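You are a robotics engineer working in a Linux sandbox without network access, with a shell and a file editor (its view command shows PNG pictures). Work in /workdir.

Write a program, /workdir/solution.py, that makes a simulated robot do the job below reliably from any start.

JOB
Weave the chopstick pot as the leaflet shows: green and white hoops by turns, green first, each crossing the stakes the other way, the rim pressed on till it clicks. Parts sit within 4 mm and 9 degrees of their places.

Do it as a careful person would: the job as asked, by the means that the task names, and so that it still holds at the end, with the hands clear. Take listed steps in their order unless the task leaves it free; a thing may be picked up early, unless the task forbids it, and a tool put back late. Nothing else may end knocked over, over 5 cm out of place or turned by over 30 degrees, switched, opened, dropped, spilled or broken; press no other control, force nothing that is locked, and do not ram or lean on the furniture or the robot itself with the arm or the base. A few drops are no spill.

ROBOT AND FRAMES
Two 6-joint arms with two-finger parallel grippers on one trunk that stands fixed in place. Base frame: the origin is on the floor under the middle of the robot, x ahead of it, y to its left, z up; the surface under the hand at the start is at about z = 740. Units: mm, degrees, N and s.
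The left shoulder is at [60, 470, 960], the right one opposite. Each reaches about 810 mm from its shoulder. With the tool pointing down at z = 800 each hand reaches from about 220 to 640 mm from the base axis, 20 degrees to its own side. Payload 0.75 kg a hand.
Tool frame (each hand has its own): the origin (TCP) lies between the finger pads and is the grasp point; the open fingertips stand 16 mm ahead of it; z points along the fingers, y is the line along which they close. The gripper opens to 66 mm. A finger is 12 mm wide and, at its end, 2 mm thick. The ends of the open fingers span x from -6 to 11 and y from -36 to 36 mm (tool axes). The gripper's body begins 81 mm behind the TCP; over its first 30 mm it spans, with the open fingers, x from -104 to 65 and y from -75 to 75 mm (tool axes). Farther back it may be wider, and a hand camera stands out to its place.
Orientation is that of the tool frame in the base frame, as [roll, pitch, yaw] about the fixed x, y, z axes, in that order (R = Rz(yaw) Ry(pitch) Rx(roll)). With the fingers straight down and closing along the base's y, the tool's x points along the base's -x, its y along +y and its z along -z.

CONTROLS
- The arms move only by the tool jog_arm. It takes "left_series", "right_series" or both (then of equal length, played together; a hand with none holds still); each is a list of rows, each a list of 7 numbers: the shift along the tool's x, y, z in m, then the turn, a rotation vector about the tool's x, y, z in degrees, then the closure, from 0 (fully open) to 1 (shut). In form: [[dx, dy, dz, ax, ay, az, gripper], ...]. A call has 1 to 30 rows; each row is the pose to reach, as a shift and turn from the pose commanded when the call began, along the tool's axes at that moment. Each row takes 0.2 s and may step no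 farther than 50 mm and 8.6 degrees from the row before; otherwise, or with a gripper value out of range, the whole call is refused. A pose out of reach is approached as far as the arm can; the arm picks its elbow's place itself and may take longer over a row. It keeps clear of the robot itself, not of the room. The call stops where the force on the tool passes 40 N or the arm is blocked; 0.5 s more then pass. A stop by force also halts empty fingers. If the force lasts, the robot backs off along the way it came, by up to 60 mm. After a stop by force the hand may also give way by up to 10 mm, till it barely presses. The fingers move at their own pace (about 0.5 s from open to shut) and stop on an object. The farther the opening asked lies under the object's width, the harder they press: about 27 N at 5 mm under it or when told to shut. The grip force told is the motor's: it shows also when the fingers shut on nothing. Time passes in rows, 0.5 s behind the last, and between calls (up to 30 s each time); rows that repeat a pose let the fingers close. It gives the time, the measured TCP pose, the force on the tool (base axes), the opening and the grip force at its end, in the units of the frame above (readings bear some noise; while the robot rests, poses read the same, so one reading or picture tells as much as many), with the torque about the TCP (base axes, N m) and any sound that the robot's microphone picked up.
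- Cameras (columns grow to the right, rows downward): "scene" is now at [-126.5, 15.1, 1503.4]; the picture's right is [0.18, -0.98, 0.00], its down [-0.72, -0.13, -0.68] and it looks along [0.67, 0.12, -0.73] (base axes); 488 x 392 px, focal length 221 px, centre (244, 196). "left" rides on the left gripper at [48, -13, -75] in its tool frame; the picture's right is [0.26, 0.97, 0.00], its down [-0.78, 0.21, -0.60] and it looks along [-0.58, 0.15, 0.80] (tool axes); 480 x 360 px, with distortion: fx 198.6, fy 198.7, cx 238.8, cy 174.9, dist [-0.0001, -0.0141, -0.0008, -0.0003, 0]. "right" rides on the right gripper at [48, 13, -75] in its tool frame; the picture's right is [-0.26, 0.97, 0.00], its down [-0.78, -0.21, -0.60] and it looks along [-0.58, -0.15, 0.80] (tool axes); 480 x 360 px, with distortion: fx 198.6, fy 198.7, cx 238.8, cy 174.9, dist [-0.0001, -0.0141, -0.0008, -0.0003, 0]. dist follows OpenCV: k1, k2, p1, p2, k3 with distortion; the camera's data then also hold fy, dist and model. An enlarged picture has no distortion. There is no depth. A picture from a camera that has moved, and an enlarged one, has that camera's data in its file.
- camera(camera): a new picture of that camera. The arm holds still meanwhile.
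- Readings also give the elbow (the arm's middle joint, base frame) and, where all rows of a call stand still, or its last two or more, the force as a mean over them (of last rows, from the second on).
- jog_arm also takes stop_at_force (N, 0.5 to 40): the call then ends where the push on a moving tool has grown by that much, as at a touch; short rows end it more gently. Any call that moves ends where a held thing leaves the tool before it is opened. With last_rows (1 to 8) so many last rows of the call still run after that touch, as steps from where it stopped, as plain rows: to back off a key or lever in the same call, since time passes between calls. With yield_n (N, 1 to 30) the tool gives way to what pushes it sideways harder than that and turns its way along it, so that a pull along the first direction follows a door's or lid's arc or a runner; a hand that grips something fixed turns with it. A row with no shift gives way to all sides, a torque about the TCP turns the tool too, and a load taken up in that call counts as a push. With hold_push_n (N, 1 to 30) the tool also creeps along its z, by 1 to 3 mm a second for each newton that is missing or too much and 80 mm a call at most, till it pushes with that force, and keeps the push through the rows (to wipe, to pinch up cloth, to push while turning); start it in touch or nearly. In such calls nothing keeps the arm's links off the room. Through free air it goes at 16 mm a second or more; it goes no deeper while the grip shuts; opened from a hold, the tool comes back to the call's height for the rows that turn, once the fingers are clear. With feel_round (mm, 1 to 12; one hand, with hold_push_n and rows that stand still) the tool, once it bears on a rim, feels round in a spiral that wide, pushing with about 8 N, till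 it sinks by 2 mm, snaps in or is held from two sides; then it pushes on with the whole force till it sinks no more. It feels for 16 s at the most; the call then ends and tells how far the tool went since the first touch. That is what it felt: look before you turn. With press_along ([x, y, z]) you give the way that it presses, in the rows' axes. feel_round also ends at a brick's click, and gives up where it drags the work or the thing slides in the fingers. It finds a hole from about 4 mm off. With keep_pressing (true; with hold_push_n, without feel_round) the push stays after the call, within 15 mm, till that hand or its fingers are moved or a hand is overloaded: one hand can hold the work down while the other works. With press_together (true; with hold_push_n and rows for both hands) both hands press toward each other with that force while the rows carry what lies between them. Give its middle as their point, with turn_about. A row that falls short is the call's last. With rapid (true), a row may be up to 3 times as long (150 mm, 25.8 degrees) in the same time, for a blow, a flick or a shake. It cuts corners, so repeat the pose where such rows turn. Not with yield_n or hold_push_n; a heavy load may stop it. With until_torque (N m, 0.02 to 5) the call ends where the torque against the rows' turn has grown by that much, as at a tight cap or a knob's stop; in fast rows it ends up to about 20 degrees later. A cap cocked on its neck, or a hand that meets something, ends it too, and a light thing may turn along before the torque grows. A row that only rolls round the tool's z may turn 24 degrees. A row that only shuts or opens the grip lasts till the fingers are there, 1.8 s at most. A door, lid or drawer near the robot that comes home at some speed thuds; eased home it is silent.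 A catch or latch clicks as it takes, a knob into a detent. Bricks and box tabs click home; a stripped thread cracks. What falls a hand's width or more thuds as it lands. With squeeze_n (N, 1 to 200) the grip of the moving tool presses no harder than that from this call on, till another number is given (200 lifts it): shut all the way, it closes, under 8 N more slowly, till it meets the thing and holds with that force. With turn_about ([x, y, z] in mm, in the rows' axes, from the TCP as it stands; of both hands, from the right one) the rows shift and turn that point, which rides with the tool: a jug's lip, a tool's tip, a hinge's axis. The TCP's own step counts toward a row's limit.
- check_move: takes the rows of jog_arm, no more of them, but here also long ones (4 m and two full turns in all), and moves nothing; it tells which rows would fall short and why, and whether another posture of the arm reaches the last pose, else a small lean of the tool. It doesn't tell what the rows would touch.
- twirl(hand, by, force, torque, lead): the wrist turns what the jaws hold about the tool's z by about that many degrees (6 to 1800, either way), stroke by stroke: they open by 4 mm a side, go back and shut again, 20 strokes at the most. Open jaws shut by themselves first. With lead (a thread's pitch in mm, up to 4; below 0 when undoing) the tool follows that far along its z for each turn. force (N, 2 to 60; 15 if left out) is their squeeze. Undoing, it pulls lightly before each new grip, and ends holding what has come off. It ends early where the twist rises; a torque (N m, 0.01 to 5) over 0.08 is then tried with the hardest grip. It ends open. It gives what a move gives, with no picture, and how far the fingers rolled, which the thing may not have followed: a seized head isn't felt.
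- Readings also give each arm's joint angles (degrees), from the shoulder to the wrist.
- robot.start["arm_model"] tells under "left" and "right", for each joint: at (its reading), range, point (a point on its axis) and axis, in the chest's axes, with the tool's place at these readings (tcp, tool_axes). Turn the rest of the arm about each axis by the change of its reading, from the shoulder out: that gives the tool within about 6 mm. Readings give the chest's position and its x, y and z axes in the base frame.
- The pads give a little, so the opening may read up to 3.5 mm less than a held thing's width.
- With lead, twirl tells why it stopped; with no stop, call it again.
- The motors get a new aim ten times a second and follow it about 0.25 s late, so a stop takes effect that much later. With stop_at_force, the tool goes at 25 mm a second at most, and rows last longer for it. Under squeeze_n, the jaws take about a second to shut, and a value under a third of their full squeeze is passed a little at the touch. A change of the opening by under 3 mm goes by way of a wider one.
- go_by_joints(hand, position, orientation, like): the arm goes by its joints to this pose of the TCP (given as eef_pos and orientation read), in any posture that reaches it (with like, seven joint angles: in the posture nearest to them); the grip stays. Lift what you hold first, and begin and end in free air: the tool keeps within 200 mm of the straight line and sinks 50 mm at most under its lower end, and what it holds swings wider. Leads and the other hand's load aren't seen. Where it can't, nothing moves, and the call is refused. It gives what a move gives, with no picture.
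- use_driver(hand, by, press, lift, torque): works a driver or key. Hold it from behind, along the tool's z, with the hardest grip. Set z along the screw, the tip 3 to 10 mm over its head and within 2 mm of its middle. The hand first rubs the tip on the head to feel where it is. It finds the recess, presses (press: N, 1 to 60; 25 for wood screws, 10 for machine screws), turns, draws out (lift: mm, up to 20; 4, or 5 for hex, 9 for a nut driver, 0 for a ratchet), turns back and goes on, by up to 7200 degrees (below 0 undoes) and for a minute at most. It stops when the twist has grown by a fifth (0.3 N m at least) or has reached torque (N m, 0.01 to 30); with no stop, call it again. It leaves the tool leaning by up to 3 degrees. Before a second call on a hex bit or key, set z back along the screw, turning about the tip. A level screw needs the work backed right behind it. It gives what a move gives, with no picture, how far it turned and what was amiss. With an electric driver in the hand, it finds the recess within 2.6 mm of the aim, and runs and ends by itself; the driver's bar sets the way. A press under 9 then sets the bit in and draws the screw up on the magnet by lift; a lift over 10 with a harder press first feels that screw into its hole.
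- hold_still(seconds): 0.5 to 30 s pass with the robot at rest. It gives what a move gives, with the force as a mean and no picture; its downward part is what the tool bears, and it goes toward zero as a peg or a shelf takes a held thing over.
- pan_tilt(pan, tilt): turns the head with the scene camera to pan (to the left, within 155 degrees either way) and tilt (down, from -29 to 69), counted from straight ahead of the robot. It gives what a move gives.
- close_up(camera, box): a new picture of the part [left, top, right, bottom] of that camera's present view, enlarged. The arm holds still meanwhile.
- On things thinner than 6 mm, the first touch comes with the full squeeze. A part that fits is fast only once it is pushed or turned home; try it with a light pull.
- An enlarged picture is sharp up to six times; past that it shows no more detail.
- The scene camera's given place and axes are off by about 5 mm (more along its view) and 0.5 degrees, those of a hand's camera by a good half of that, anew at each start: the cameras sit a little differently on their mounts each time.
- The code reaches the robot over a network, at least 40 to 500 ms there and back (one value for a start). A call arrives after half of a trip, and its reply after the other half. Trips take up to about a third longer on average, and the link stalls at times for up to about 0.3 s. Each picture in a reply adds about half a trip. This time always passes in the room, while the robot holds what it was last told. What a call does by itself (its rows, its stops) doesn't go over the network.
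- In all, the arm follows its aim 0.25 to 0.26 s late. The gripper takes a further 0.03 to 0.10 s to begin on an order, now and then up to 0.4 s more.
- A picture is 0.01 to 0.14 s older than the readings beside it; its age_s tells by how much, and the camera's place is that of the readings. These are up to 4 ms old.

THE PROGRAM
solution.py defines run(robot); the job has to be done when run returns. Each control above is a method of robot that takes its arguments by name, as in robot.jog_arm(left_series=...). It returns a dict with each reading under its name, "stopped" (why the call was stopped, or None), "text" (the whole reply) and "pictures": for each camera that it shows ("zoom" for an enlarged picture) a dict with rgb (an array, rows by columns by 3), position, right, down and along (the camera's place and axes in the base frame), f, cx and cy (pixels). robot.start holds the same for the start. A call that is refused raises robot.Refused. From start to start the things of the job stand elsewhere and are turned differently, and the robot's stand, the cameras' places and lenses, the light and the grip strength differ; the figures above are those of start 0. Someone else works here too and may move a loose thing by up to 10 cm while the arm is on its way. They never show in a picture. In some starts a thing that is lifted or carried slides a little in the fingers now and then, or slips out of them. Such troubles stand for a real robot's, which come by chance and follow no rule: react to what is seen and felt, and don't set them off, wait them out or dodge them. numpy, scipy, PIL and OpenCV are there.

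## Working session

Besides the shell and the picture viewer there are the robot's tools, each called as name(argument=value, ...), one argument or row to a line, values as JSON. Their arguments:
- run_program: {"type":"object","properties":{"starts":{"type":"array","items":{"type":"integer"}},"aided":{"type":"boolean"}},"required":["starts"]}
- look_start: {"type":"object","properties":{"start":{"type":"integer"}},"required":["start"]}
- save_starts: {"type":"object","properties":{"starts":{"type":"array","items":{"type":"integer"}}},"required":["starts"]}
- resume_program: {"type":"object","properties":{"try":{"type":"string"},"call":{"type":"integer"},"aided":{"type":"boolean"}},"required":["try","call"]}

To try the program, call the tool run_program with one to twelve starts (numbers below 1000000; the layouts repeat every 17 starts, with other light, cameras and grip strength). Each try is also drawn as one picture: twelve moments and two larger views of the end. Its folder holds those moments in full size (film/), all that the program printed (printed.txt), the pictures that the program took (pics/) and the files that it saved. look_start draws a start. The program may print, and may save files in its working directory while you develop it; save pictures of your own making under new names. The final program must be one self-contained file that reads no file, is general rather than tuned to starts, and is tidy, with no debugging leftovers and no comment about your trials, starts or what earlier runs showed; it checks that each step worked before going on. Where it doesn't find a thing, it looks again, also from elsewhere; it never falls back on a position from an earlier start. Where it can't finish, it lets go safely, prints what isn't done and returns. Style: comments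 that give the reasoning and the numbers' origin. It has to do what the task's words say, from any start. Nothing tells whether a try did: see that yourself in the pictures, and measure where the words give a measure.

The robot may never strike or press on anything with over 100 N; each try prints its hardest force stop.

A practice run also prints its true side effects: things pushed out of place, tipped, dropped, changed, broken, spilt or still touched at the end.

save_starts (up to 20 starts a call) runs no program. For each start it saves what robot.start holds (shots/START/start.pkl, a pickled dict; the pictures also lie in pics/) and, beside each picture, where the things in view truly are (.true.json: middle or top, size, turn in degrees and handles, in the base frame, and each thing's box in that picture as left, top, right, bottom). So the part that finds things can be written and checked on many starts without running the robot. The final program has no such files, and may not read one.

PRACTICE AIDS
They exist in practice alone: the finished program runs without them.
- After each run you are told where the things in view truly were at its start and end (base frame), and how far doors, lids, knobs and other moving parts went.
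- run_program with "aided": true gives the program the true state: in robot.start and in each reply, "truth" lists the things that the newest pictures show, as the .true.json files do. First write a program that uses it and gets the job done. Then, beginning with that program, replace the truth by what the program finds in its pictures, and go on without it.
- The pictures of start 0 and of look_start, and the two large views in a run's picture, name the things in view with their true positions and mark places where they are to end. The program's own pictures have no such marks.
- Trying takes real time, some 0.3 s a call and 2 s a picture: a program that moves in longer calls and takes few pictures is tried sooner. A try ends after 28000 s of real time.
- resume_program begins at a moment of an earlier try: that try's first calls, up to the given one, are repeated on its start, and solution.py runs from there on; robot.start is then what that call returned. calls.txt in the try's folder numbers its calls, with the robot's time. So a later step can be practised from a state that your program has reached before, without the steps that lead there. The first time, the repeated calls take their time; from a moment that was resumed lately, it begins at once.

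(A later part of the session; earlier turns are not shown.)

```bash
cd /workdir; ls; wc -l src/*; cat final.sh build.sh; cat /tmp/ed.py
```

```text
__pycache__
build.sh
dev
final.sh
pics
runs
shots
solution.py
src
start0
   131 src/a_geom.py
   242 src/b_view.py
   346 src/c_arm.py
   408 src/d_parts.py
  1006 src/e_job.py
     7 src/head.txt
  2140 total
#!/bin/bash
cd /workdir
python3 - "${1:-solution.py}" <<'PY'
import re,sys
parts=[open(f'src/{f}.py').read() for f in ('a_geom','b_view','c_arm','d_parts','e_job')]
parts=['\n'.join(l[:-4] if l.endswith('  #F') else l for l in p.split('\n') if not l.endswith('#D')).strip('\n') for p in parts]
s=open('src/head.txt').read()+'\n\n\n'.join(parts)+'\n'
s=re.sub(r'\n\n\n+( +\S)',r'\n\n\1',s)
open(sys.argv[1],'w').write(s)
PY
python3 -m py_compile "${1:-solution.py}" && python3 dev/undef.py "${1:-solution.py}" | grep -v "unused local"
grep -n "log(\|rec(\|note(\|#D\|#F\|checkpoint\|truth" "${1:-solution.py}"; wc -l "${1:-solution.py}"
#!/bin/bash
# dev build; extra python lines as arguments
cd /workdir
( cat src/a_geom.py src/b_view.py src/c_arm.py src/d_parts.py dev/dbg.py dev/rec.py; grep -v '#F$' src/e_job.py; cat dev/tail.py; for l in "$@"; do echo "$l"; done ) > solution.py
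python3 -m py_compile solution.py
def sub(f,a,b,n=1):
    s=open(f).read(); assert s.count(a)>=1,(f,a); assert n!=1 or s.count(a)==1,(f,a,s.count(a)); open(f,'w').write(s.replace(a,b))
def between(f,a,b,new):
    s=open(f).read(); i=s.index(a); j=s.index(b,i) if b else len(s); open(f,'w').write(s[:i]+new+s[j:])
A='/workdir/src/c_arm.py'; B='/workdir/src/b_view.py'; D='/workdir/src/d_parts.py'; E='/workdir/src/e_job.py'; G='/workdir/src/a_geom.py'
```

```bash
cd /workdir; cat src/d_parts.py
```

```text
# ---------------------------------------------------------------- the parts
# Sizes were measured in close pictures of the parts. A pose is that of the middle of the top.

def rays(*radii):
    return np.stack([circle(r, 0, 20)[:, :2] for r in radii], 1)


def grip_at(hold, depth, turn, lean, roll=0):
    """The tool's pose with its fingertips depth below a hold, closing along the hold's y.

    It leans about its closing axis, and rolls so that the fingers point toward the hold's y.
    """
    return hold @ pose([0, 0, -depth], rot([roll, 0, 0]) @ down(turn, lean)) @ pose(-TIP)


class Stake:
    """Thin along x, blunt at its lower end, and pointed over its top 8 mm."""
    # Empty jaws read 0; on a stake they read 1 mm or more.
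    name, length, least_opening = 'stake', 151, .5
    end = np.array([0., 0, -length])
    shape = Shape([box(1.25, 5.5, -length), box(1.25, 5.5, -8), box(.4, 2, 0)], spacing=1)
    # Bamboo is yellower than the foot, the table and the hoops, whatever the shade.
    tone = np.array([-1, 2.2, -1, -1.5])
    # It is taken by its faces. Deeper or wider, the fingers would push the stakes next to it.
    grips = [grip_at(spin(90), 20, turn, lean) for turn in (0, 180) for lean in (0, -9, 9, -18, 18)]
    opening = 10

    def __init__(self, slot):
        self.slot = slot

    @classmethod
    def part(cls, low, high):
        def marks_of(T, view):
            marks = cls.shape.outline(T, view)
            return marks[(marks[:, 2] >= low) & (marks[:, 2] <= high)]
        return marks_of

    @classmethod
    def measure_top(cls, view, T):
        model = [(view, cls.part(-40, 0), cls.tone)]
        starts = [scan(model, [raised(T, dz)], nudges((7, .7), (7, .7)), .6) for dz in (0, -3, 3)]
        return best_of(fit(model, T, (3, 3, 1.5, 1, 1.5, 3), (6, 4, 3, 2, 2)) for T in starts)

    def measure_held(self, arm, others):
        """The pads fix it in all but its swing about the closing axis, so only that is sought far."""
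        views = [arm.look(app(arm.tool @ arm.hold, points)).behind(others)
                 for points in ([*box(20, 20, -self.length), [0, 0, -35]], self.end + [0, 0, 8])]
        T = views[0].tool @ arm.hold
        model = [(view, self.part(-self.length, -25), self.tone) for view in views]
        T = scan(model, [T], nudges(None, None, None, (8, .25), (1.5, .15)), .4)
        seen = fit(model, T, (.7, 1.2, .5, 3, .7, 1), (6, 4, 3, 2, 2))
        rec('held', views[0], T=seen.pose, kind='Stake', share=seen.share); rec('end', views[1], T=seen.pose, kind='Stake')  #D
        return seen._replace(pose=inv(views[0].tool) @ seen.pose)

    def pieces(self):
        return [self.shape.corners]


class Thing:
    """Something on the table.

    top: the height of its top. period: the turn after which it looks the same. tone and rise:
    how, and by how much, it stands out from the red-brown table. For spokes, slack and
    headings, see View.search.
    """
    slack, headings, turns, least_share, least_shown = 3, (0,), (0,), .6, .3

    def __init__(self, fallen=False):
        # Its pose, the errors with which each arm last saw it, and whether it fell and so may not lie flat.
        self.pose, self.errors, self.fallen = None, {}, fallen

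    @property
    def hue(self):
        return self.tone

    def model(self, view, T=None):
        """What to fit; given a rough pose, without what is hidden there."""
        return [(view, self.shape.outline, self.tone)]

    def measure(self, view, T):
        """Its sighting, from a pose that is right to within 7 mm across and 8 % in range."""
        starts = [pose((T[:3, 3] - view.place) * far) @ T @ spin(turn)
                  for far in (0, -.04, .04, -.08, .08) for turn in (0, -4, 4)]
        rough = scan(self.model(view), starts, nudges((7, 1.4), (7, 1.4)), 1)
        # The search for edges begins 2.5 mm to each side.
        first = max(6, round(2.5 * view.f / norm(T[:3, 3] - view.place)))
        reaches = first, first, 6, 5, 4, 3, 2, 2, 1.5
        # With little of it in view, the scan may stray from a pose that was nearly right.
        return best_of([fit(self.model(view, rough), rough, (10, 10, 10, 4, 4, 5), reaches),
                        fit(self.model(view, T), T, (5, 5, 5, 1.5, 1.5, 3), (2 * first, 1.5 * first, *reaches))])

    def guesses(self, view, near, half):
        return [scan(self.model(view), [T @ spin(turn) for turn in self.turns], nudges((6, 2), (6, 2)), 1.5)
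                for _, T in view.search(self, near[:3, 3], half)[:5]]

    def find(self, view, near, half):
        """Sightings of such things within half of a place, the nearest first."""
        found = [self.measure(view, T) for T in self.guesses(view, near, half)]
        found = [seen for seen in found if self.sure(seen) and seen.shown > self.least_shown]
        return sorted(found, key=lambda seen: apart(seen.pose, near))

    def sure(self, seen):
        """True outlines are found to two thirds or more, those of look-alikes to a half at most."""
        return seen.share > self.least_share and abs(seen.pose[2, 3] - self.top) < 25 and tilt(seen.pose) < 12

    def level(self, T):
        """The nearest pose in which it lies on the table."""
        return level(T[:2, 3], self.top, heading(T[:3, 0]))

    def solid(self):
        """Points on it for the hand to keep clear of."""
        return app(self.pose, circle(self.radius, 0, 24))

    def room(self, points):
        """Distance from its edge, as seen from above."""
        return norm(points - self.pose[:2, 3]) - self.radius

    def around(self, margin):
        return app(self.pose, circle(self.radius + margin, 0, 12))


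class Ring(Thing):
    """A hoop or the rim. The fingertips go bite deep down its wall; a hold's y points inward.

    side: whether it best hangs on the camera's side of the fingers (-1) or on the other (1).
    """
    rolls = (0,)

    @property
    def middle(self):
        return app(self.pose, [0, 0, -self.height / 2])[:2]

    def resting(self, xy, yaw, slope, turn):
        """Its pose with its middle over a place and its lowest corner on the table."""
        T = level(xy, 0, yaw) @ pose(R=rot([slope, 0, 0])) @ level((0, 0), self.height / 2, turn)
        return raised(T, TABLE - app(T, self.shape.corners)[:, 2].min())

    def model(self, view, T=None):
        return [(view, self.contour, self.tone)] if T is not None and on_edge(T) else super().model(view)

    def contour(self, T, view):
        """Its outline, less the marks that lie against its own wall, as many do when it stands on its edge."""
        marks, wall = self.shape.outline(T, view), np.zeros_like(view.hidden)
        for piece in self.pieces():
            cv2.fillConvexPoly(wall, view.hull(app(T, piece)), 1)
        uv, left = view.across(moved(T, marks))
        return marks[view.at(wall, uv - 2 * left) == 0]

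    def guesses(self, view, near, half):
        """After a fall it may lean on another ring (12 degrees) or on the rack (25), or stand on its edge."""
        flat, model = super().guesses(view, near, half), self.model(view)
        if not self.fallen:
            return flat
        leaning = [scan(model, [self.resting(T[:2, 3], yaw, slope, heading(T[:3, 0]) - yaw + turn)
                                for yaw in range(0, 360, 30) for slope in (12, 25) for turn in (0, -8, 8)],
                        nudges((14, 2), (14, 2)), 1.5) for T in flat]
        # On its edge it covers 1200 square mm or more; a finger may hide half of that, a neighbour may add to it.
        places = [xy for xy, area in view.patches(self, TABLE + 40) if 600 < area < 7000 and abs(xy - near[:3, 3])[:2].max() < half]
        standing = []
        for xy, turn in itertools.product(places, (45, 0)):
            edge = self.resting((0, 0), 0, 90, turn)
            standing.append(scan(model, [self.resting(xy, yaw, 90, turn) for yaw in range(0, 180, 8)],
                                 inv(edge) @ nudges((24, 3), (24, 3)) @ edge, 2))
        return flat + leaning + standing

    def find(self, view, near, half):
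        """Within 14 degrees of edge on it looks like any loose strap, so that counts only where it is known to stand."""
        found = [seen for seen in super().find(view, near, half)
                 if on_edge(near) or abs(unit(app(inv(seen.pose), view.place))[2]) > np.sin(np.radians(14))]
        return [seen for seen in found if seen is best_of(other for other in found if apart(other.pose, seen.pose) < 20)]

    def sure(self, seen):
        """With any tilt allowed, look-alikes fit better, so more of the outline must be found. It may lie on the rack."""
        lowest = app(seen.pose, self.shape.corners)[:, 2].min()
        return super().sure(seen) or self.fallen and seen.share > .7 and TABLE - 25 < lowest < Rack.top + 10

    def level(self, T):
        return T if on_edge(T) else super().level(T)

    def risk(self, lean, roll):
        """A rolled hand may squeeze it out."""
        return abs(lean) / 2 + roll ** 2 / 10

    def grips(self, holds, lean):
        """(risk, tool on the ring, ring in the tool once the jaws have shut)."""
        # The fingertips' lower corner stays 2 mm off the table.
        depth = min(self.bite, self.height - 2 - abs(lean) / 10)
        return [(self.risk(lean, roll), grip_at(hold, depth - roll / 26, turn, lean, roll),
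                 inv(grip_at(hold, depth, turn, lean)))
                for hold in holds for turn in (0, 180) for roll in self.rolls if np.hypot(lean, roll) < 42]

    @property
    def opening(self):
        return self.wall + 15

    def pieces(self):
        corners = self.shape.corners.reshape(self.shape.rings, -1, 3)
        return [corners[:, [i - 1, i]].reshape(-1, 3) for i in range(corners.shape[1])]

    def measure_held(self, arm, others):
        view = arm.look(app(arm.tool @ arm.hold, np.vstack([circle(52, z, 12) for z in (5, -20)])))
        # It may have swung about the fingertips, mostly about the closing axis.
        tips = view.tool @ pose(TIP)
        starts = [bump(tips, [0, 0, 0, *turns]) @ pose(-TIP) @ arm.hold
                  for turns in itertools.product((0, -4, 4), (0, -5, 5, -10, 10, -15, 15), (0, -4, 4))]
        T = scan(self.model(view), starts, nudges((3, 1), (3, 1), (4, 2)), .7)
        # A thin wall's two edges are easily taken for one another, so nearby tilts are tried too.
        seen = best_of(fit(self.model(view), bump(tips, [0, 0, 0, x, y, 0]) @ inv(tips) @ T, (4, 4, 4, 6, 6, 6),
                           (8, 6, 4, 3, 2, 2, 1.5)) for x, y in ((0, 0), (4, 0), (-4, 0), (0, 4), (0, -4)))
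        rec('held', view, T=seen.pose, kind=type(self).__name__, share=seen.share)  #D
        # One that has been left on the table is seen as well, but below the fingertips.
        between = (inv(seen.pose) @ tips)[2, 3] < 0
        return seen._replace(pose=inv(view.tool) @ seen.pose, share=seen.share * between)


class Hoop(Ring):
    """Its x points at a flat that runs outside a stake."""
    radius, period, wall, height, pitch = 43, 90, 1.4, 14.3, 15
    # Its thin wall shows best right under the camera, and the stakes are seen through it.
    side, hover = -1, 7
    # Its wall is too thin to show in the jaws' reading.
    bite, least_opening = 7, -np.inf
    top = TABLE + height
    shape = Shape([hoop_ring(.69, -height), hoop_ring(.69, 0), hoop_ring(-.69, 0), hoop_ring(-.69, -height)], True)
    spokes, slack, turns = rays(39, 57, 21), 6, range(0, 90, 5)
    # The slants lie between stakes; the flats don't, and serve only to move it on the table.
    holds = [spin(90 * k) @ level((35.6, 13.8 * s), 0, 90 + 48 * s) for k in range(4) for s in (-1, 1)]
    other_holds = [spin(90 * k) @ level((41.5, 0), 0, 90) for k in range(4)]
    # A rolled hand reaches farther; the pads then tip the thin wall up square to them.
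    rolls = (0, 10, 18, 26, 34)


class Green(Hoop):
    name, tone, rise = 'green hoop', np.array([-1, .6, 0, 0]), .5


class White(Hoop):
    name, tone, rise = 'white hoop', np.array([-.6, 0, 1, -.5]), .55
    # The tone is blind to shadows; from afar, plain blue shows its thin wall better.
    hue = np.array([0, 0, 1., 0])


class Rim(Ring):
    """It has a funnelled groove underneath, which takes the stakes at any turn."""
    name, tone, rise = 'rim', np.array([0, 1, -.4, 0]), .8
    # Bright light bleaches its top, so its outline goes by brightness too; only its yellow tells it from the hoops.
    hue = np.array([0, 1., -1, 0])
    radius, period, wall, height = 44.25, 1, 12.5, 14
    # It hides the tips, so it is held away from the camera and poised higher than a hoop.
    side, hover = 1, 16
    bite, least_opening = 12, 8
    # To drag it: (how far ahead of its middle, opening) that set both fingertips on its wall.
    touches = [(27, 50)]
    top = TABLE + height
    shape = Shape([circle(r, z) for r, z in ((44.25, -14), (44.25, -2), (42.25, 0),
                                              (33.75, 0), (31.75, -2), (31.75, -14))], True, 9)
    spokes = rays(38, 58, 19)
    holds, other_holds = [spin(22.5 * k) @ level((38, 0), 0, 90) for k in range(16)], []

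    def risk(self, lean, roll):
        """Leaning by over 15 degrees, the fingers get little more than its bevel."""
        return super().risk(lean, roll) + 6 * max(0, abs(lean) - 15)


class Holder(Thing):
    """A block with eight slots for stakes, some of them filled."""

    def __init__(self, filled=()):
        super().__init__()
        self.filled = set(filled)

    def seat(self, k):
        """The pose of a stake in slot k."""
        return self.slots[k] @ pose([0, 0, Stake.length - self.depth])

    def outline(self, T, view):
        return np.vstack([self.edge] + [moved(self.slots[k], self.mouth) for k in range(8) if k not in self.filled])

    def cover(self):
        """Solids that stand on it and hide a part of it."""
        return [np.vstack([app(self.slots[k], box(1.25, 5.5, 0)), app(self.seat(k), box(1.25 + self.sway, 5.5, 0))])
                for k in self.filled]

    def model(self, view, T=None):
        return [(view if T is None else view.behind(app(T, c) for c in self.cover()), self.outline, self.tone)]

    def solid(self):
        columns = [app(self.seat(k), box(1.25 + self.sway, 5.5, z))
                   for k in self.filled for z in np.linspace(self.depth - Stake.length, 0, 12)]
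        return app(self.pose, np.vstack([self.edge[:, :3]] + columns))


class Rack(Holder):
    """Its slots are wide, so the tops of its stakes sway by 3 mm along the row."""
    name, tone, rise = 'rack', np.array([0, 1, -.5, 0]), .17
    # The leaflet's edge is as bright and straight, but not as yellow.
    hue = np.array([0, 1, -.85, 0])
    top, period, depth, sway = TABLE + 30, 180, 24, 3.5
    slots = [pose([28 * k - 98, 0, 0]) for k in range(8)]
    # As many marks on an end as on a side: only the ends tell where it is along its length.
    corners = box(115, 22.1, 0)
    edge = np.vstack([line(a, b, 50) for a, b in zip(np.roll(corners, 1, 0), corners)])
    mouth = loop(box(1.85, 6.4, 0)[::-1], 3)
    spokes = np.array([[[x, 12 * s], [x, 38 * s]] for x in range(-105, 106, 30) for s in (-1, 1)]
                      + [[[108 * s, y], [132 * s, y]] for s in (-1, 1) for y in (-12, -4, 4, 12)])
    slack, headings, least_share = 4, range(0, 180, 5), .78
    # To slide it, the fingers take it across, halfway down its sides; it is 44 mm wide.
    grips = [grip_at(pose([x, 0, 0]), 14, turn, lean)
             for x in range(-100, 101, 20) for turn in (0, 180) for lean in (0, -10, -20, -30)]
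    opening, least_opening = 62, 38

    def find(self, view, near, half):
        """It also fits one or two slots off, but less well, so those places are tried too."""
        found = super().find(view, near, half)
        others = [self.measure(view, best_of(found).pose @ pose([28 * k, 0, 0])) for k in (-2, -1, 1, 2) if found]
        return found and [best_of(found + [seen for seen in others if self.sure(seen)])]

    def room(self, points, T=None):
        """Distance from its edge; given a pose, from its edge there."""
        return off_line(points, *app(self.pose if T is None else T, [[-100, 0, 0], [100, 0, 0]])[:, :2]) - 25

    def around(self, margin):
        return app(self.pose, box(115 + margin, 22 + margin, 0))


class Pot(Holder):
    """The foot, and what has been built on it."""
    name, tone, rise = 'foot', np.array([.5, .5, 0, 0]), .45
    top, radius, period, depth, sway = TABLE + 26, 50, 45, 22, .5
    tips = Stake.length - depth
    slots = [spin(45 * k) @ pose([38, 0, 0]) for k in range(8)]
    # The bevel round its top, and each slot's mouth and throat.
    edge = np.vstack([loop(circle(50, -2, 96), 9), loop(circle(48, 0, 96), 9)])
    mouth = np.vstack([loop(box(2.37, 6.75, 0)[::-1], 2), loop(box(1.37, 5.75, -1.2)[::-1], 2)])
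    spokes, turns, least_shown = np.vstack([rays(44, 66), rays(20, 66)]), range(0, 45, 3), .15
    # To drag it: (how far ahead of its middle, opening) that set both fingertips inside the slots.
    touches = [(10, 30), (25, 30)]

    def __init__(self):
        super().__init__()
        self.rings = []

    @property
    def least_share(self):
        """Single stakes lean by half a millimetre, and their shadows blur the foot's edge."""
        return .4 if self.filled else .6

    def place(self, n):
        """Where ring n ends; each hoop is turned by one stake against the one below."""
        return level((0, 0), Hoop.pitch * (n + 1), 45 * n)

    @property
    def last_place(self):
        return self.place(len(self.rings) - 1)

    def cover(self):
        rings = [app(self.place(n), ring.shape.corners) for n, ring in enumerate(self.rings)]
        return super().cover() + ([np.vstack(rings)] if rings else [])

    def stakes(self, T, view):
        """Their outlines above the hoops; along the shafts every third mark will do."""
        parts = [Stake.part(Hoop.pitch * len(self.rings) + 3 - self.tips, 0)(T @ self.seat(k), view) for k in self.filled]
        return np.vstack([moved(self.seat(k), marks[(marks[:, 2] > -9) | (np.arange(len(marks)) % 3 == 0)])
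                          for k, marks in zip(self.filled, parts)])

    def top_ring(self, T, view):
        return moved(self.last_place, self.rings[-1].shape.outline(T @ self.last_place, view))

    def upper(self, view, least):
        """The model of the stakes till the rim hides them, and of the top ring if there are at least so many."""
        model = [(view, self.stakes, Stake.tone)] if len(self.rings) < 9 else []
        return model + ([(view, self.top_ring, self.rings[-1].tone)] if len(self.rings) >= least else [])

    def model(self, view, T=None):
        """Once all stakes stand, it is they that matter. A hoop has play on them, so it counts only when they are short."""
        return super().model(view, T) + (self.upper(view, 8) if len(self.filled) == 8 else [])

    def guesses(self, view, near, half):
        """Stakes and hoops hide the foot from the quick search, so then every place is tried."""
        if not self.filled:
            return super().guesses(view, near, half)
        model = self.upper(view, 1) + ([] if self.rings else super().model(view))
        T = scan(model, near @ nudges((half + 13, 27), (half + 13, 27)), nudges((12, 3), (12, 3)), 2)
        return [scan(model, [T @ spin(turn) for turn in range(-18, 19, 3)], nudges((6, 2), (6, 2)), 1.5)]

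    def measure_past_rim(self, view, T):
        """A held rim leaves two or three tips and an arc of the foot in view. They tell x and y, and no more."""
        model = super().model(view, T) + self.upper(view, 9)
        rough = scan(model, [T], nudges((1.5, .75), (1.5, .75)), .7)
        return fit(model, rough, (3, 3, .05, .02, .02, .03), (5, 4, 3, 2))

    def measure_under(self, view, rim):
        """Sighting of the foot as it would hang under a rim at that pose; 2 degrees of tilt there are 5 mm here."""
        T = rim @ inv(self.place(8))
        model = super().model(view, T)
        return fit(model, scan(model, [T], nudges((6, 1), (6, 1)), .7), (3, 3, 3, .5, .5, .03))

    def measure_hoop(self, view):
        """Sighting of the last hoop, sought only within the play that it has in its place."""
        model = self.rings[-1].model(view.behind(app(self.pose, stake) for stake in super().cover()))
        starts = [self.pose @ self.last_place @ spin(turn) for turn in (0, -2, 2)]
        return fit(model, scan(model, starts, nudges((2.4, .6), (2.4, .6), (2, 1)), .7), (1, 1, 1, 1, 1, 2), (6, 4, 3, 2, 2))

    def around(self, margin):
        heights = (0, self.tips) if len(self.filled) == 8 else (0,)
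        return app(self.pose, np.vstack([circle(self.radius + margin - z / 12, z, 12) for z in heights]))
```

```bash
cd /workdir; sed -n 1,520p src/e_job.py
```

```text
# ---------------------------------------------------------------- the job

# The leaflet's order, after the stakes.
WEAVE = [Green, White] * 4 + [Rim]
# Middles of the pictures that cover the table within the arms' reach, each 230 mm to all sides.
SPOTS = {'left': [(480, 150), (280, 230), (430, 500), (260, 560), (600, 480), (600, 180), (430, 0),
                  (200, 200), (330, 60), (430, 340), (200, 400), (430, 620)],
         'right': [(430, -200), (260, -180), (600, -170), (430, -400), (260, -20), (260, -350), (600, -350)]}
# A wall stands to the left of the table, at this y or farther, and 120 mm or more beyond any part.
WALL = 600
# With a stake hanging straight, the left arm works well up to this far from its shoulder.
NEAR_ENOUGH = 525
# With its hand upright, it lifts a stake out of the rack up to this far from there.
STAKE_REACH = 570


def cheapest(options, what):
    """The rest of the option (cost, ...) that costs least."""
    best = min(options, key=lambda option: option[0], default=(np.inf,))
    if best[0] == np.inf:
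        raise Lost(f'no way to {what}')
    return best[1:]


def distinct(thing, seen, things):
    """Whether a sighting of a thing is none of the others. What fell may lie half over them, but not over the pot."""
    return all(other.room(seen.pose[:2, 3]) > (-25 if thing.fallen and not isinstance(other, Pot) else 10)
               for other in things if other is not thing)


class Job:
    """What is known of the table and the pot, and the steps that lead on from there.

    The left arm builds the pot. The right one brings it what lies out of its reach.
    """

    def __init__(self, robot):
        self.arms = self.left, self.right = Arm(robot, 'left'), Arm(robot, 'right')
        self.busy = self.left
        self.pot, self.rack, self.rings = Pot(), Rack(range(8)), []
        self.spots = [(arm, xy) for arm in self.arms for xy in SPOTS[arm.name]]
        self.ready = self.surveyed = self.shaken = self.ferrying = self.done = False
        # The thing that has gone missing, the hand's pose that this step is after, and those that failed.
        self.sought, self.attempt, self.failed = None, None, []
        # Places that are surely on the table, the one that the foot is to be dragged to, and where the rack was slid from.
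        self.places = self.goal = self.home = None
        # How far a stake lands from where it was poised; learnt from every miss.
        self.drift = None
        # Where round the pot the last hoop was let go, till it is seen in its place; the hoops that never were.
        self.loose, self.unseen = None, []

    @property
    def things(self):
        return [thing for thing in (self.pot, self.rack, *self.rings) if thing.pose is not None]

    @property
    def progress(self):
        return len(self.pot.filled) + len(self.pot.rings)

    def step(self):
        holding, self.attempt = [arm for arm in self.arms if arm.held], None
        standing = [thing for thing in self.things if on_edge(thing.pose)]
        if self.shaken:
            self.busy.recover()
            self.shaken = False
        elif not self.ready:
            self.get_ready()
        elif self.sought:
            self.seek(self.sought)
        elif not self.surveyed:
            self.survey()
        elif holding:
            arm, = holding
            if isinstance(arm.held, Stake):
                self.plant()
            elif not self.ferrying:
                self.weave()
            else:
                self.lay_down(arm)
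        elif self.loose is not None:
            self.settle()
        elif standing:
            self.topple(standing[0])
        elif not self.pot.filled and self.left.distance(self.pot.pose) > NEAR_ENOUGH:
            self.fetch_foot()
        elif len(self.pot.filled) < 8:
            self.take_stake()
        elif self.home is not None:
            self.return_rack()
        elif len(self.pot.rings) < len(WEAVE):
            self.take_next_ring()
        else:
            self.press_rim()

    def heed(self, trouble):
        """Sets the next steps on putting a trouble right."""
        self.shaken = True
        if isinstance(trouble, Lost):
            self.sought, self.surveyed = trouble.thing, self.surveyed and trouble.thing is not None
        if isinstance(trouble, Slip):
            arm = self.busy
            thing, T, arm.held = arm.held, arm.tool @ arm.hold, None
            if isinstance(thing, Stake):
                if apart(T, self.rack.pose @ self.rack.seat(thing.slot)) < 15:
                    self.rack.filled.add(thing.slot)
            elif apart(T, self.pot.pose) < 10 and not self.ferrying:
                self.count_on(thing)
            else:
                thing.pose, thing.fallen, self.sought = level(T[:2, 3], thing.top), True, thing
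                self.rings.append(thing)
        if self.attempt is not None:
            self.failed.append(self.attempt)
        # A ring that is still in the fingers is laid down, and gripped anew.
        self.ferrying = True

    # ---- looking

    def use(self, arm, thing=None):
        """Clears the table for one arm, which takes up the errors with which it last saw a thing."""
        if self.busy is not arm:
            self.busy.park()
        self.busy = arm
        arm.errors = (thing.errors if thing else {}).get(arm.name, arm.base[0])

    def look(self, arm, points):
        view = arm.look(points)
        return view.behind(app(view.tool @ arm.hold, piece) for piece in arm.held.pieces()) if arm.held else view

    def place(self, arm, thing, view, seen, again=False):
        """Takes a sighting as a thing's pose, in the one of its like turns that is nearest to the old."""
        if thing.pose is not None:
            turn = heading((inv(seen.pose) @ thing.pose)[:3, 0])
            seen = seen._replace(pose=seen.pose @ spin(turn - wrap(turn, thing.period)))
        old = thing.pose  #D
        # Only what lies flat on the table tells of the arm's errors.
        thing.fallen = thing.fallen and (tilt(seen.pose) > 5 or seen.pose[2, 3] > thing.top + 20)
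        thing.pose = seen.pose if thing.fallen else arm.calibrate(view, seen, thing.top, again)
        thing.errors[arm.name] = arm.errors
        log('    see', arm.name, thing.name, six(thing.pose), 'moved', old is not None and six(inv(old) @ seen.pose), round(seen.share, 2), 'FALLEN %.0f' % tilt(seen.pose) if thing.fallen else arm.errors[:6])  #D

    def see(self, arm, thing, again=False):
        """Measures a thing from where the hand is."""
        view = self.look(arm, thing.around(10))
        seen = thing.measure(view, thing.pose)
        rec('see', view, T=seen.pose, T0=thing.pose, thing=copy.deepcopy(thing), share=seen.share)  #D
        if not thing.sure(seen):
            view = self.look(arm, thing.around(55))
            seen = next(iter(thing.find(view, thing.pose, 40)), None)
            rec('refind', view, T=seen and seen.pose, T0=thing.pose, thing=copy.deepcopy(thing))  #D
            if seen is None:
                raise Lost(f'the {thing.name} is not where it was', thing)
        self.place(arm, thing, view, seen, again)
        view.pose = arm.camera(view.q, arm.errors)
        return view

    def confirm(self, measure, least):
        """Whether a part is seen in its place on the pot, from where the hand is or else from two other sides."""
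        arm, pot = self.left, self.pot
        for turn in (None, 0, 50):
            if turn is not None:
                arm.set_jaws(66)
                arm.travel(arm.vantage(raised(pot.pose, 70), 240, turn, lean=-20))
            if measure(self.see(arm, pot)).share > least:
                return True
        return False

    def see_held(self, arm):
        """Measures how the thing sits in the fingers. Returns whether it was seen there."""
        seen = arm.held.measure_held(arm, [app(self.pot.pose, solid) for solid in self.pot.cover()])
        log('    held', arm.held.name, six(inv(arm.hold) @ seen.pose), round(seen.share, 2), arm.opening)  #D
        if seen.share > .55:
            arm.hold = seen.pose
        return seen.share > .55

    def overlook(self, arm, xy):
        spot = level(xy, TABLE + 15)
        self.use(arm)
        arm.travel(arm.vantage(level((xy[0], min(xy[1], WALL - 140)), TABLE + 15), 420))
        view = self.look(arm, app(spot, circle(230, 0, 12)))
        rec('over', view, spot=spot, arm=arm.name)  #D
        return view, spot

    def get_ready(self):
        for arm in self.arms:
            arm.rise()
        self.study(self.right, White())
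        rights = self.hoops_between(self.right)
        self.study(self.left, Pot())
        self.match_waists(self.hoops_between(self.left), rights)
        self.ready, self.sought = True, None

    def study(self, arm, thing):
        """Finds the arm's errors by seeing one thing with the hand turned three ways."""
        mounted = False
        for xy in SPOTS[arm.name]:
            view, spot = self.overlook(arm, xy)
            if not mounted:
                mounted = arm.find_mount()
                view.pose = arm.camera(view.q, arm.errors)
            rims = Rim().find(view, spot, 230)
            found = [seen for seen in thing.find(view, spot, 230) if all(apart(seen.pose, rim.pose) > 50 for rim in rims)]
            if found and mounted:
                break
        else:
            raise Trouble(f'found no {thing.name}')
        thing.pose = thing.level(min(found, key=lambda seen: abs(arm.distance(seen.pose) - 430)).pose)
        for count, (turn, distance) in enumerate(((0, 300), (80, 260), (-80, 260), (0, 240))):
            # Aslant, because seen along its axis a ring looks the same whichever way it is tilted.
            arm.travel(arm.vantage(thing.pose, distance, turn, lean=-15))
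            self.see(arm, thing, again=count > 0)
        arm.keep_errors()
        log('studied', arm.name, arm.errors, np.sqrt(np.diag(arm.doubt)))  #D

    def hoops_between(self, arm):
        """Where an arm sees the white hoops that lie midway between the two."""
        view, spot = self.overlook(arm, (360, -40))
        return [arm.calibrate(view, seen, Hoop.top)[:2, 3] for seen in White().find(view, spot, 230)]

    def match_waists(self, lefts, rights):
        """Level things don't show an error at the waist, so the arms may place the same hoop 45 mm apart.

        The two errors (2 degrees or so) are set by least squares from the sightings (good to 8 mm).
        """
        known, told = np.eye(2) / 2 ** 2, np.zeros(2)
        for a, b in itertools.product(lefts, rights):
            if norm(a - b) < 55:
                slopes = np.stack([np.radians([[0, -1], [1, 0]]) @ (a - arm.shoulder[:2]) * arm.side for arm in self.arms], 1)
                known, told = known + slopes.T @ slopes / 8 ** 2, told + slopes.T @ (b - a) / 8 ** 2
                log('  pair', a, b - a)  #D
        log('waists', np.linalg.solve(known, told), len(lefts), len(rights))  #D
        for arm, turn in zip(self.arms, np.linalg.solve(known, told)):
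            arm.base[0][0] += turn

    def missing(self, found):
        """The kinds of which fewer have been found than the pot still needs."""
        have = [type(thing) for thing in found + self.pot.rings + [arm.held for arm in self.arms]]
        return [kind for kind in (Pot, Rack, Rim, Green, White) if have.count(kind) < max(1, WEAVE.count(kind))]

    def find_near(self, thing):
        """Whether a thing is seen round its old place, from one of three sides; someone may have moved it by 100 mm."""
        arm = self.left if isinstance(thing, Holder) else min(self.arms, key=lambda arm: arm.distance(thing.pose))
        self.use(arm)
        if not arm.held:
            arm.set_jaws(66)
        for turn, distance in ((0, 360), (50, 420), (-50, 420)):
            arm.travel(arm.vantage(level((thing.pose[0, 3], min(thing.pose[1, 3], WALL - 170)), thing.top), distance, turn))
            view = self.look(arm, thing.around(125))
            found = [seen for seen in thing.find(view, thing.pose, 125) if distinct(thing, seen, self.things)]
            rec('seek', view, T=found[0].pose if found else None, T0=thing.pose, thing=copy.deepcopy(thing))  #D
            if found:
                self.place(arm, thing, view, found[0])
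                thing.pose = thing.level(thing.pose)
                return True
        return False

    def seek(self, thing):
        if self.find_near(thing):
            self.sought = None
            return
        if thing is self.pot and len(thing.rings) == len(WEAVE):
            # It was sought by its rim, which may have come off.
            thing.rings.pop()
            self.surveyed = False
        if isinstance(thing, Holder) and thing.filled:
            raise Lost(f'found no {thing.name}', thing)
        thing.pose = None
        raise Lost(f'the {thing.name} is nowhere near its old place')

    def one_of(self, kind):
        """A thing to be found. Once the table has been charted, a ring that must be sought again may have fallen."""
        return kind(fallen=self.places is not None) if kind in WEAVE else {Pot: self.pot, Rack: self.rack}[kind]

    def survey(self):
        """Looks the table over, till everything is found."""
        found = [holder for holder in (self.pot, self.rack) if holder.pose is not None]
        spots = list(self.spots)
        while spots and self.missing(found):
            # The white hoops and the rim mostly lie to the right, the rest to the left.
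            kinds = self.missing(found)
            side = self.left if {Pot, Rack, Green} & set(kinds) else self.right
            arm, xy = spots.pop(next((i for i, (arm, _) in enumerate(spots) if arm is side), 0))
            view, spot = self.overlook(arm, xy)
            for kind in kinds:
                if arm is self.right and issubclass(kind, Holder):
                    continue
                for seen in self.one_of(kind).find(view, spot, 230):
                    thing = self.one_of(kind)
                    # The rim comes first, as its edges can pass for a white hoop's.
                    if kind in self.missing(found) and distinct(thing, seen, found):
                        self.place(arm, thing, view, seen)
                        thing.pose = thing.level(thing.pose)
                        found.append(thing)
            # Half hidden by a finger, a seam in the table can pass for the rack's edge, so the rack gets a closer look.
            if Rack in kinds and self.rack in found and not self.find_near(self.rack):
                found.remove(self.rack)
                self.rack.pose = None
        self.rings = [thing for thing in found if isinstance(thing, Ring)]
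        if self.missing(found):
            # A look-alike may have taken a thing's place, so next time other pictures come first.
            self.spots.reverse()
            raise Lost(f'found no {self.missing(found)[0].name}')
        if self.places is None:
            self.chart()
        self.surveyed = True

    def chart(self):
        """Whatever lies between the parts is table, and so is what their inner halves cover (20 mm)."""
        hull = cv2.convexHull(np.float32([thing.pose[:2, 3] for thing in self.things]))
        grid = itertools.product(range(150, 800, 15), range(-500, 800, 15))
        self.places = np.array([xy for xy in grid if cv2.pointPolygonTest(hull, xy, True) > -20], float)

    # ---- planning

    def solids(self, but=None):
        return np.vstack([thing.solid() for thing in self.things if thing is not but])

    def strain(self, arm, T, opening, solids, least=8, lift=35):
        """How awkward a pose is: leaning, turned, stretched, near to things or tried in vain. Infinite if it can't be had."""
        if not (arm.reaches(T) and arm.reaches(raised(T, lift))):
            return np.inf
        room, q = clearance(T, opening, solids), arm.joints(T)
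        if room < least or app(T, BODY)[:, 1].max() > max(WALL, self.places[:, 1].max() + 120):
            return np.inf
        # Within 30 mm and 14 degrees (a quarter in the axes) counts as the same pose.
        tried = sum(apart(T, X) < 30 and abs(T - X)[:3, :3].max() < .25 for X in self.failed)
        stretch = max(0, 45 - q[2]) / 3 + 2 * max(0, q[1] - 65)
        return 180 - tilt(T) + abs(q[5]) / 15 + stretch + max(0, 3 * least - room) * 16 / least + 40 * tried

    def best_grip(self, arm, ring, T, holds, leans):
        """(cost, tool on the ring, ring in the tool) for a ring at pose T."""
        solids = self.solids(but=ring)
        return min(((self.strain(arm, T @ G, ring.opening, solids) + risk + 4 * (hold[1, 3] * arm.side * ring.side < 0), G, hold)
                    for lean in leans for risk, G, hold in ring.grips(holds, lean)), key=lambda option: option[0])

    def weaving_grip(self, ring, T):
        """Leaning by over 15 degrees, the camera would lose sight of the foot."""
        return self.best_grip(self.left, ring, T, ring.holds, (0, -8, 8, -15, 15))

    def best_place(self, arm, ring, hold):
        """(cost, pose) of a free place for a ring so held, where the left arm gets at it well."""
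        others, solids = [thing for thing in self.things if thing is not ring], self.solids(but=ring)
        room = np.min([thing.room(self.places) for thing in others], 0) - ring.radius
        # The hand needs 135 mm from the middle of the pot to come down beside its stakes.
        site = self.pot.pose[:2, 3] if self.pot.filled or self.goal is None else self.goal
        off_pot = norm(self.places - site)
        room = np.min([room, off_line(self.places, self.pot.pose[:2, 3], site) - Pot.radius - ring.radius,
                       self.rack.room(self.places, self.berth) - ring.radius], 0)
        far, own = (norm(self.places - some.shoulder[:2]) for some in (self.left, arm))
        # The right arm leaves 15 mm more, as it has not seen the things round the place itself.
        tight = np.maximum(0, 30 + 15 * (arm is self.right) - room) + np.maximum(0, 170 - off_pot) / 4
        costs = np.maximum(0, abs(far - 430) - 110) / 2 + tight + own / 100
        costs[(room < 12) | (off_pot < 135) | (np.maximum(far, own) > 680) | (norm(self.places - ring.pose[:2, 3]) < 40)] = np.inf
        for i in np.argsort(costs)[:np.isfinite(costs).sum()]:
            T = level(self.places[i], ring.top)
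            T = T @ spin(arm.bearing(T) - heading(hold[0, :2]))
            cost, T = min(((self.strain(arm, T @ spin(turn) @ inv(hold), ring.opening, solids), T @ spin(turn))
                           for turn in range(-120, 121, 20)), key=lambda option: option[0])
            if cost < np.inf:
                # If the left arm can't weave it from there, it must at least be able to bring it nearer.
                onward = self.weaving_grip(ring, T)[0]
                if onward == np.inf and arm is self.right:
                    onward = 60 + self.best_grip(self.left, ring, T, ring.holds + ring.other_holds, (-20, -30))[0]
                if onward < np.inf:
                    return costs[i] + cost + onward, T
        return np.inf, None

    def ferries(self, ring):
        """Ways to take a ring up and lay it down elsewhere; the more the hand leans, the farther it gets."""
        for arm, lean in itertools.product(self.arms, (0, -12, -22, -30)):
            cost, G, hold = self.best_grip(arm, ring, ring.pose, ring.holds + ring.other_holds, [lean])
            if cost < np.inf:
                yield cost + self.best_place(arm, ring, hold)[0], self.take_ring, ring, arm, G, hold, True

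    def approach(self, arm, thing, G, opening, height):
        """Looks at a thing from that high over the grip G. Returns whether the grip is still in reach.

        From afar, or by the other arm, a thing is placed a centimetre or two off; a plan may not survive that.
        """
        self.attempt = thing.pose @ G
        self.use(arm, thing)
        arm.set_jaws(opening)
        arm.travel(arm.within(raised(self.attempt, height)))
        self.see(arm, thing)
        return arm.reaches(thing.pose @ G, spare=4)

    # ---- dragging

    def drag_goals(self, thing):
        """(cost, goal, rings in the way) for drawing a thing straight toward the left arm, the best first.

        A goal that is still too far is only a first stage.
        """
        start, now, berth = thing.pose[:2, 3], self.left.distance(thing.pose), self.berth
        holders = [holder for holder in (self.pot, self.rack) if holder is not thing]
        rings = [ring for ring in self.rings if ring is not thing]
        options = []
        for goal, distance in zip(self.places, norm(self.places - self.left.shoulder[:2])):
            path = np.linspace(start, goal, 16)
            # Beside the pot's stakes the hand needs 15 mm more.
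            room = np.array([holder.room(path) - thing.radius for holder in holders])
            ends = all(end > 25 + 15 * (holder is self.pot) for holder, end in zip(holders, room[:, -1]))
            if 415 < distance < max(505, now - 50) and ends and all(room.min(1) > np.minimum(12, room[:, 0] - 1)):
                rooms = [ring.room(path) - thing.radius for ring in rings]
                blockers = [ring for ring, room in zip(rings, rooms) if room.min() < min(10, room[0] - 1) or room[-1] < 30]
                tight = sum(max(0, 50 - room[-1]) for room in rooms if room[-1] >= 30)
                if apart(self.rack.pose, berth) > 15:
                    # The hand that slides the rack stands out beyond it by 50 mm.
                    tight += 5 * max(0, 55 + thing.radius - min(self.rack.room(goal), self.rack.room(goal, berth)))
                short = (distance > 505) * (400 + 3 * (distance - 505))
                options.append((150 * len(blockers) + norm(goal - start) + 2 * tight + short, goal, blockers))
        return sorted(options, key=lambda option: option[0])

    def plan_drag(self, thing, arm):
        """(cost, goal, the hand's pose on the thing, opening, rings in the way) for the best goal that the hand gets to."""
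        solids = np.vstack([holder.solid() for holder in (self.pot, self.rack) if holder is not thing])
        start = thing.pose[:2, 3]
        # Pressing ahead of the middle, so that it trails and doesn't slew.
        hands = [(grip_at(level(start, thing.top, arm.bearing(thing.pose) + turn) @ pose([ahead, 0, 0]), 0, 0, lean)
                  @ pose(TIP - HEEL), opening)
                 for ahead, opening in thing.touches for turn in range(-60, 61, 20) for lean in range(0, -46, -5)]
        hands = [hand for hand in hands if self.strain(arm, *hand, solids) < np.inf]
        for _, goal, blockers in self.drag_goals(thing):
            shifts = [pose([*(goal - start) * t, 0]) for t in (1, .75, .5, .25, 0)]
            costs = [(max(self.strain(arm, shift @ T, opening, solids) for shift in shifts), goal, T, opening, blockers)
                     for T, opening in hands if arm.reaches(shifts[0] @ T)]
            best = min(costs, key=lambda option: option[0], default=(np.inf,))
            if best[0] < np.inf:
                return best
        return np.inf, None, None, None, []

    def drag(self, thing, arm, goal, T, opening):
        """The fingertips press on a thing's top with 10 N and draw it along."""
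        G = inv(thing.pose) @ T
        log('drag', thing.name, arm.name, thing.pose[:2, 3], goal, 'lean', 180 - tilt(T))  #D
        if not self.approach(arm, thing, G, opening, 35):
            return
        arm.move(raised(thing.pose @ G, 18), step=12)
        self.see(arm, thing)
        arm.touch(thing.pose @ G, 10)
        start, shift = arm.tool, np.r_[goal - thing.pose[:2, 3], 0]
        log('  touch', six(inv(thing.pose @ G) @ start), arm.force)  #D
        path = [arm.joints(arm.within(pose(shift * t) @ start)) for t in np.linspace(0, 1, int(norm(shift) / 8) + 2)[1:]]
        arm.follow([q + arm.load(10, q) for q in path], free=False)
        log('  dragged', six(inv(pose(shift) @ thing.pose @ G) @ arm.tool), arm.force)  #D
        old, thing.errors = thing.pose, {}
        thing.pose = thing.level(pose((arm.tool - start)[:3, 3]) @ old)
        arm.move(arm.within(raised(arm.tool, 35)), step=12, free=False)
        self.seek(thing)
        if apart(thing.pose, old) < norm(shift) / 3:
            raise Trouble(f'the {thing.name} has not come along')

    def fetch_foot(self):
        """The foot is too wide to grip, so it is dragged, once the hoops are out of its way."""
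        self.goal, T, opening, blockers = cheapest([self.plan_drag(self.pot, self.left)], 'bring the foot within reach')
        if blockers:
            return self.clear_away(blockers[0])
        self.drag(self.pot, self.left, self.goal, T, opening)

    def clear_away(self, ring):
        act, *details = cheapest(self.ferries(ring), f'move a {ring.name}')
        act(*details)

    @property
    def berth(self):
        """Where the rack has to go: along its length till its last stake is 20 mm within reach, and home when empty."""
        rack = self.rack
        if not rack.filled:
            return rack.pose if self.home is None else pose((self.home - rack.pose)[:3, 3]) @ rack.pose
        along, across, _ = app(inv(rack.pose), self.left.shoulder)
        over = abs(along) + rack.slots[-1][0, 3] - np.sqrt(max(0, (STAKE_REACH - 20) ** 2 - across ** 2))
        return rack.pose @ pose([np.sign(along) * max(0, over), 0, 0])

    def rack_grip(self):
        """(cost, grip) for sliding the rack. The nearer to its middle it is held, the less it slews."""
        rack, berth = self.rack, self.berth
        others, own = self.solids(but=rack), app(inv(rack.pose), rack.solid())
        ends = [(T, np.vstack([others, app(T, own[own[:, 2] > 5])])) for T in (rack.pose, berth)]
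        return min(((max(self.strain(self.left, T @ G, rack.opening, solids, least=5) for T, solids in ends)
                     + abs(G[0, 3]) / 10, G) for G in rack.grips), key=lambda option: option[0])

    def slide_rack(self):
        """Slides the rack over the table to its berth, once the hoops are out of its way."""
        arm, rack = self.left, self.rack
        blockers = [ring for ring in self.rings if rack.room(ring.pose[:2, 3], self.berth) - ring.radius < 0]
        if blockers:
            return self.clear_away(blockers[0])
        G, = cheapest([self.rack_grip()], 'grip the rack')
        log('slide', six(rack.pose), six(self.berth), six(G))  #D
        if not self.approach(arm, rack, G, rack.opening, 70):
            return
        arm.move(raised(rack.pose @ G, 28), step=15)
        self.see(arm, rack)
        old, goal = rack.level(rack.pose), rack.level(self.berth)
        self.home = old if self.home is None else self.home
        arm.trim(raised(old @ G, 24), near=2)
        arm.move(old @ G, step=8)
        arm.grip(0)
        hold = inv(arm.tool) @ old
        log('  at', six(hold @ G), arm.opening, arm.force); rec('slide', arm.look(rack.around(20)))  #D
        if arm.opening > rack.least_opening:
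            arm.move(goal @ inv(hold), step=7, free=False)
        log('  slid', six(inv(goal) @ arm.tool @ hold), arm.opening, arm.force); rec('slide', arm.look(rack.around(60)))  #D
        rack.pose = rack.level(arm.tool @ hold)
        arm.grip(rack.opening)
        arm.move(arm.within(raised(arm.tool, 35)), step=12, free=False)
        self.seek(rack)
        if apart(rack.pose, goal) > 20:
            raise Trouble('the rack has not come along')

    def return_rack(self):
        """It counts as home within 15 mm; two sightings of the same place differ by up to 10."""
        if apart(self.rack.pose, self.home) > 15:
            self.slide_rack()
        else:
            self.home = None

    # ---- the stakes

    def best_slot(self, hold):
        """(cost, slot, turn) for a stake so held. Far slots come first, so no stake stands in the way in."""
```

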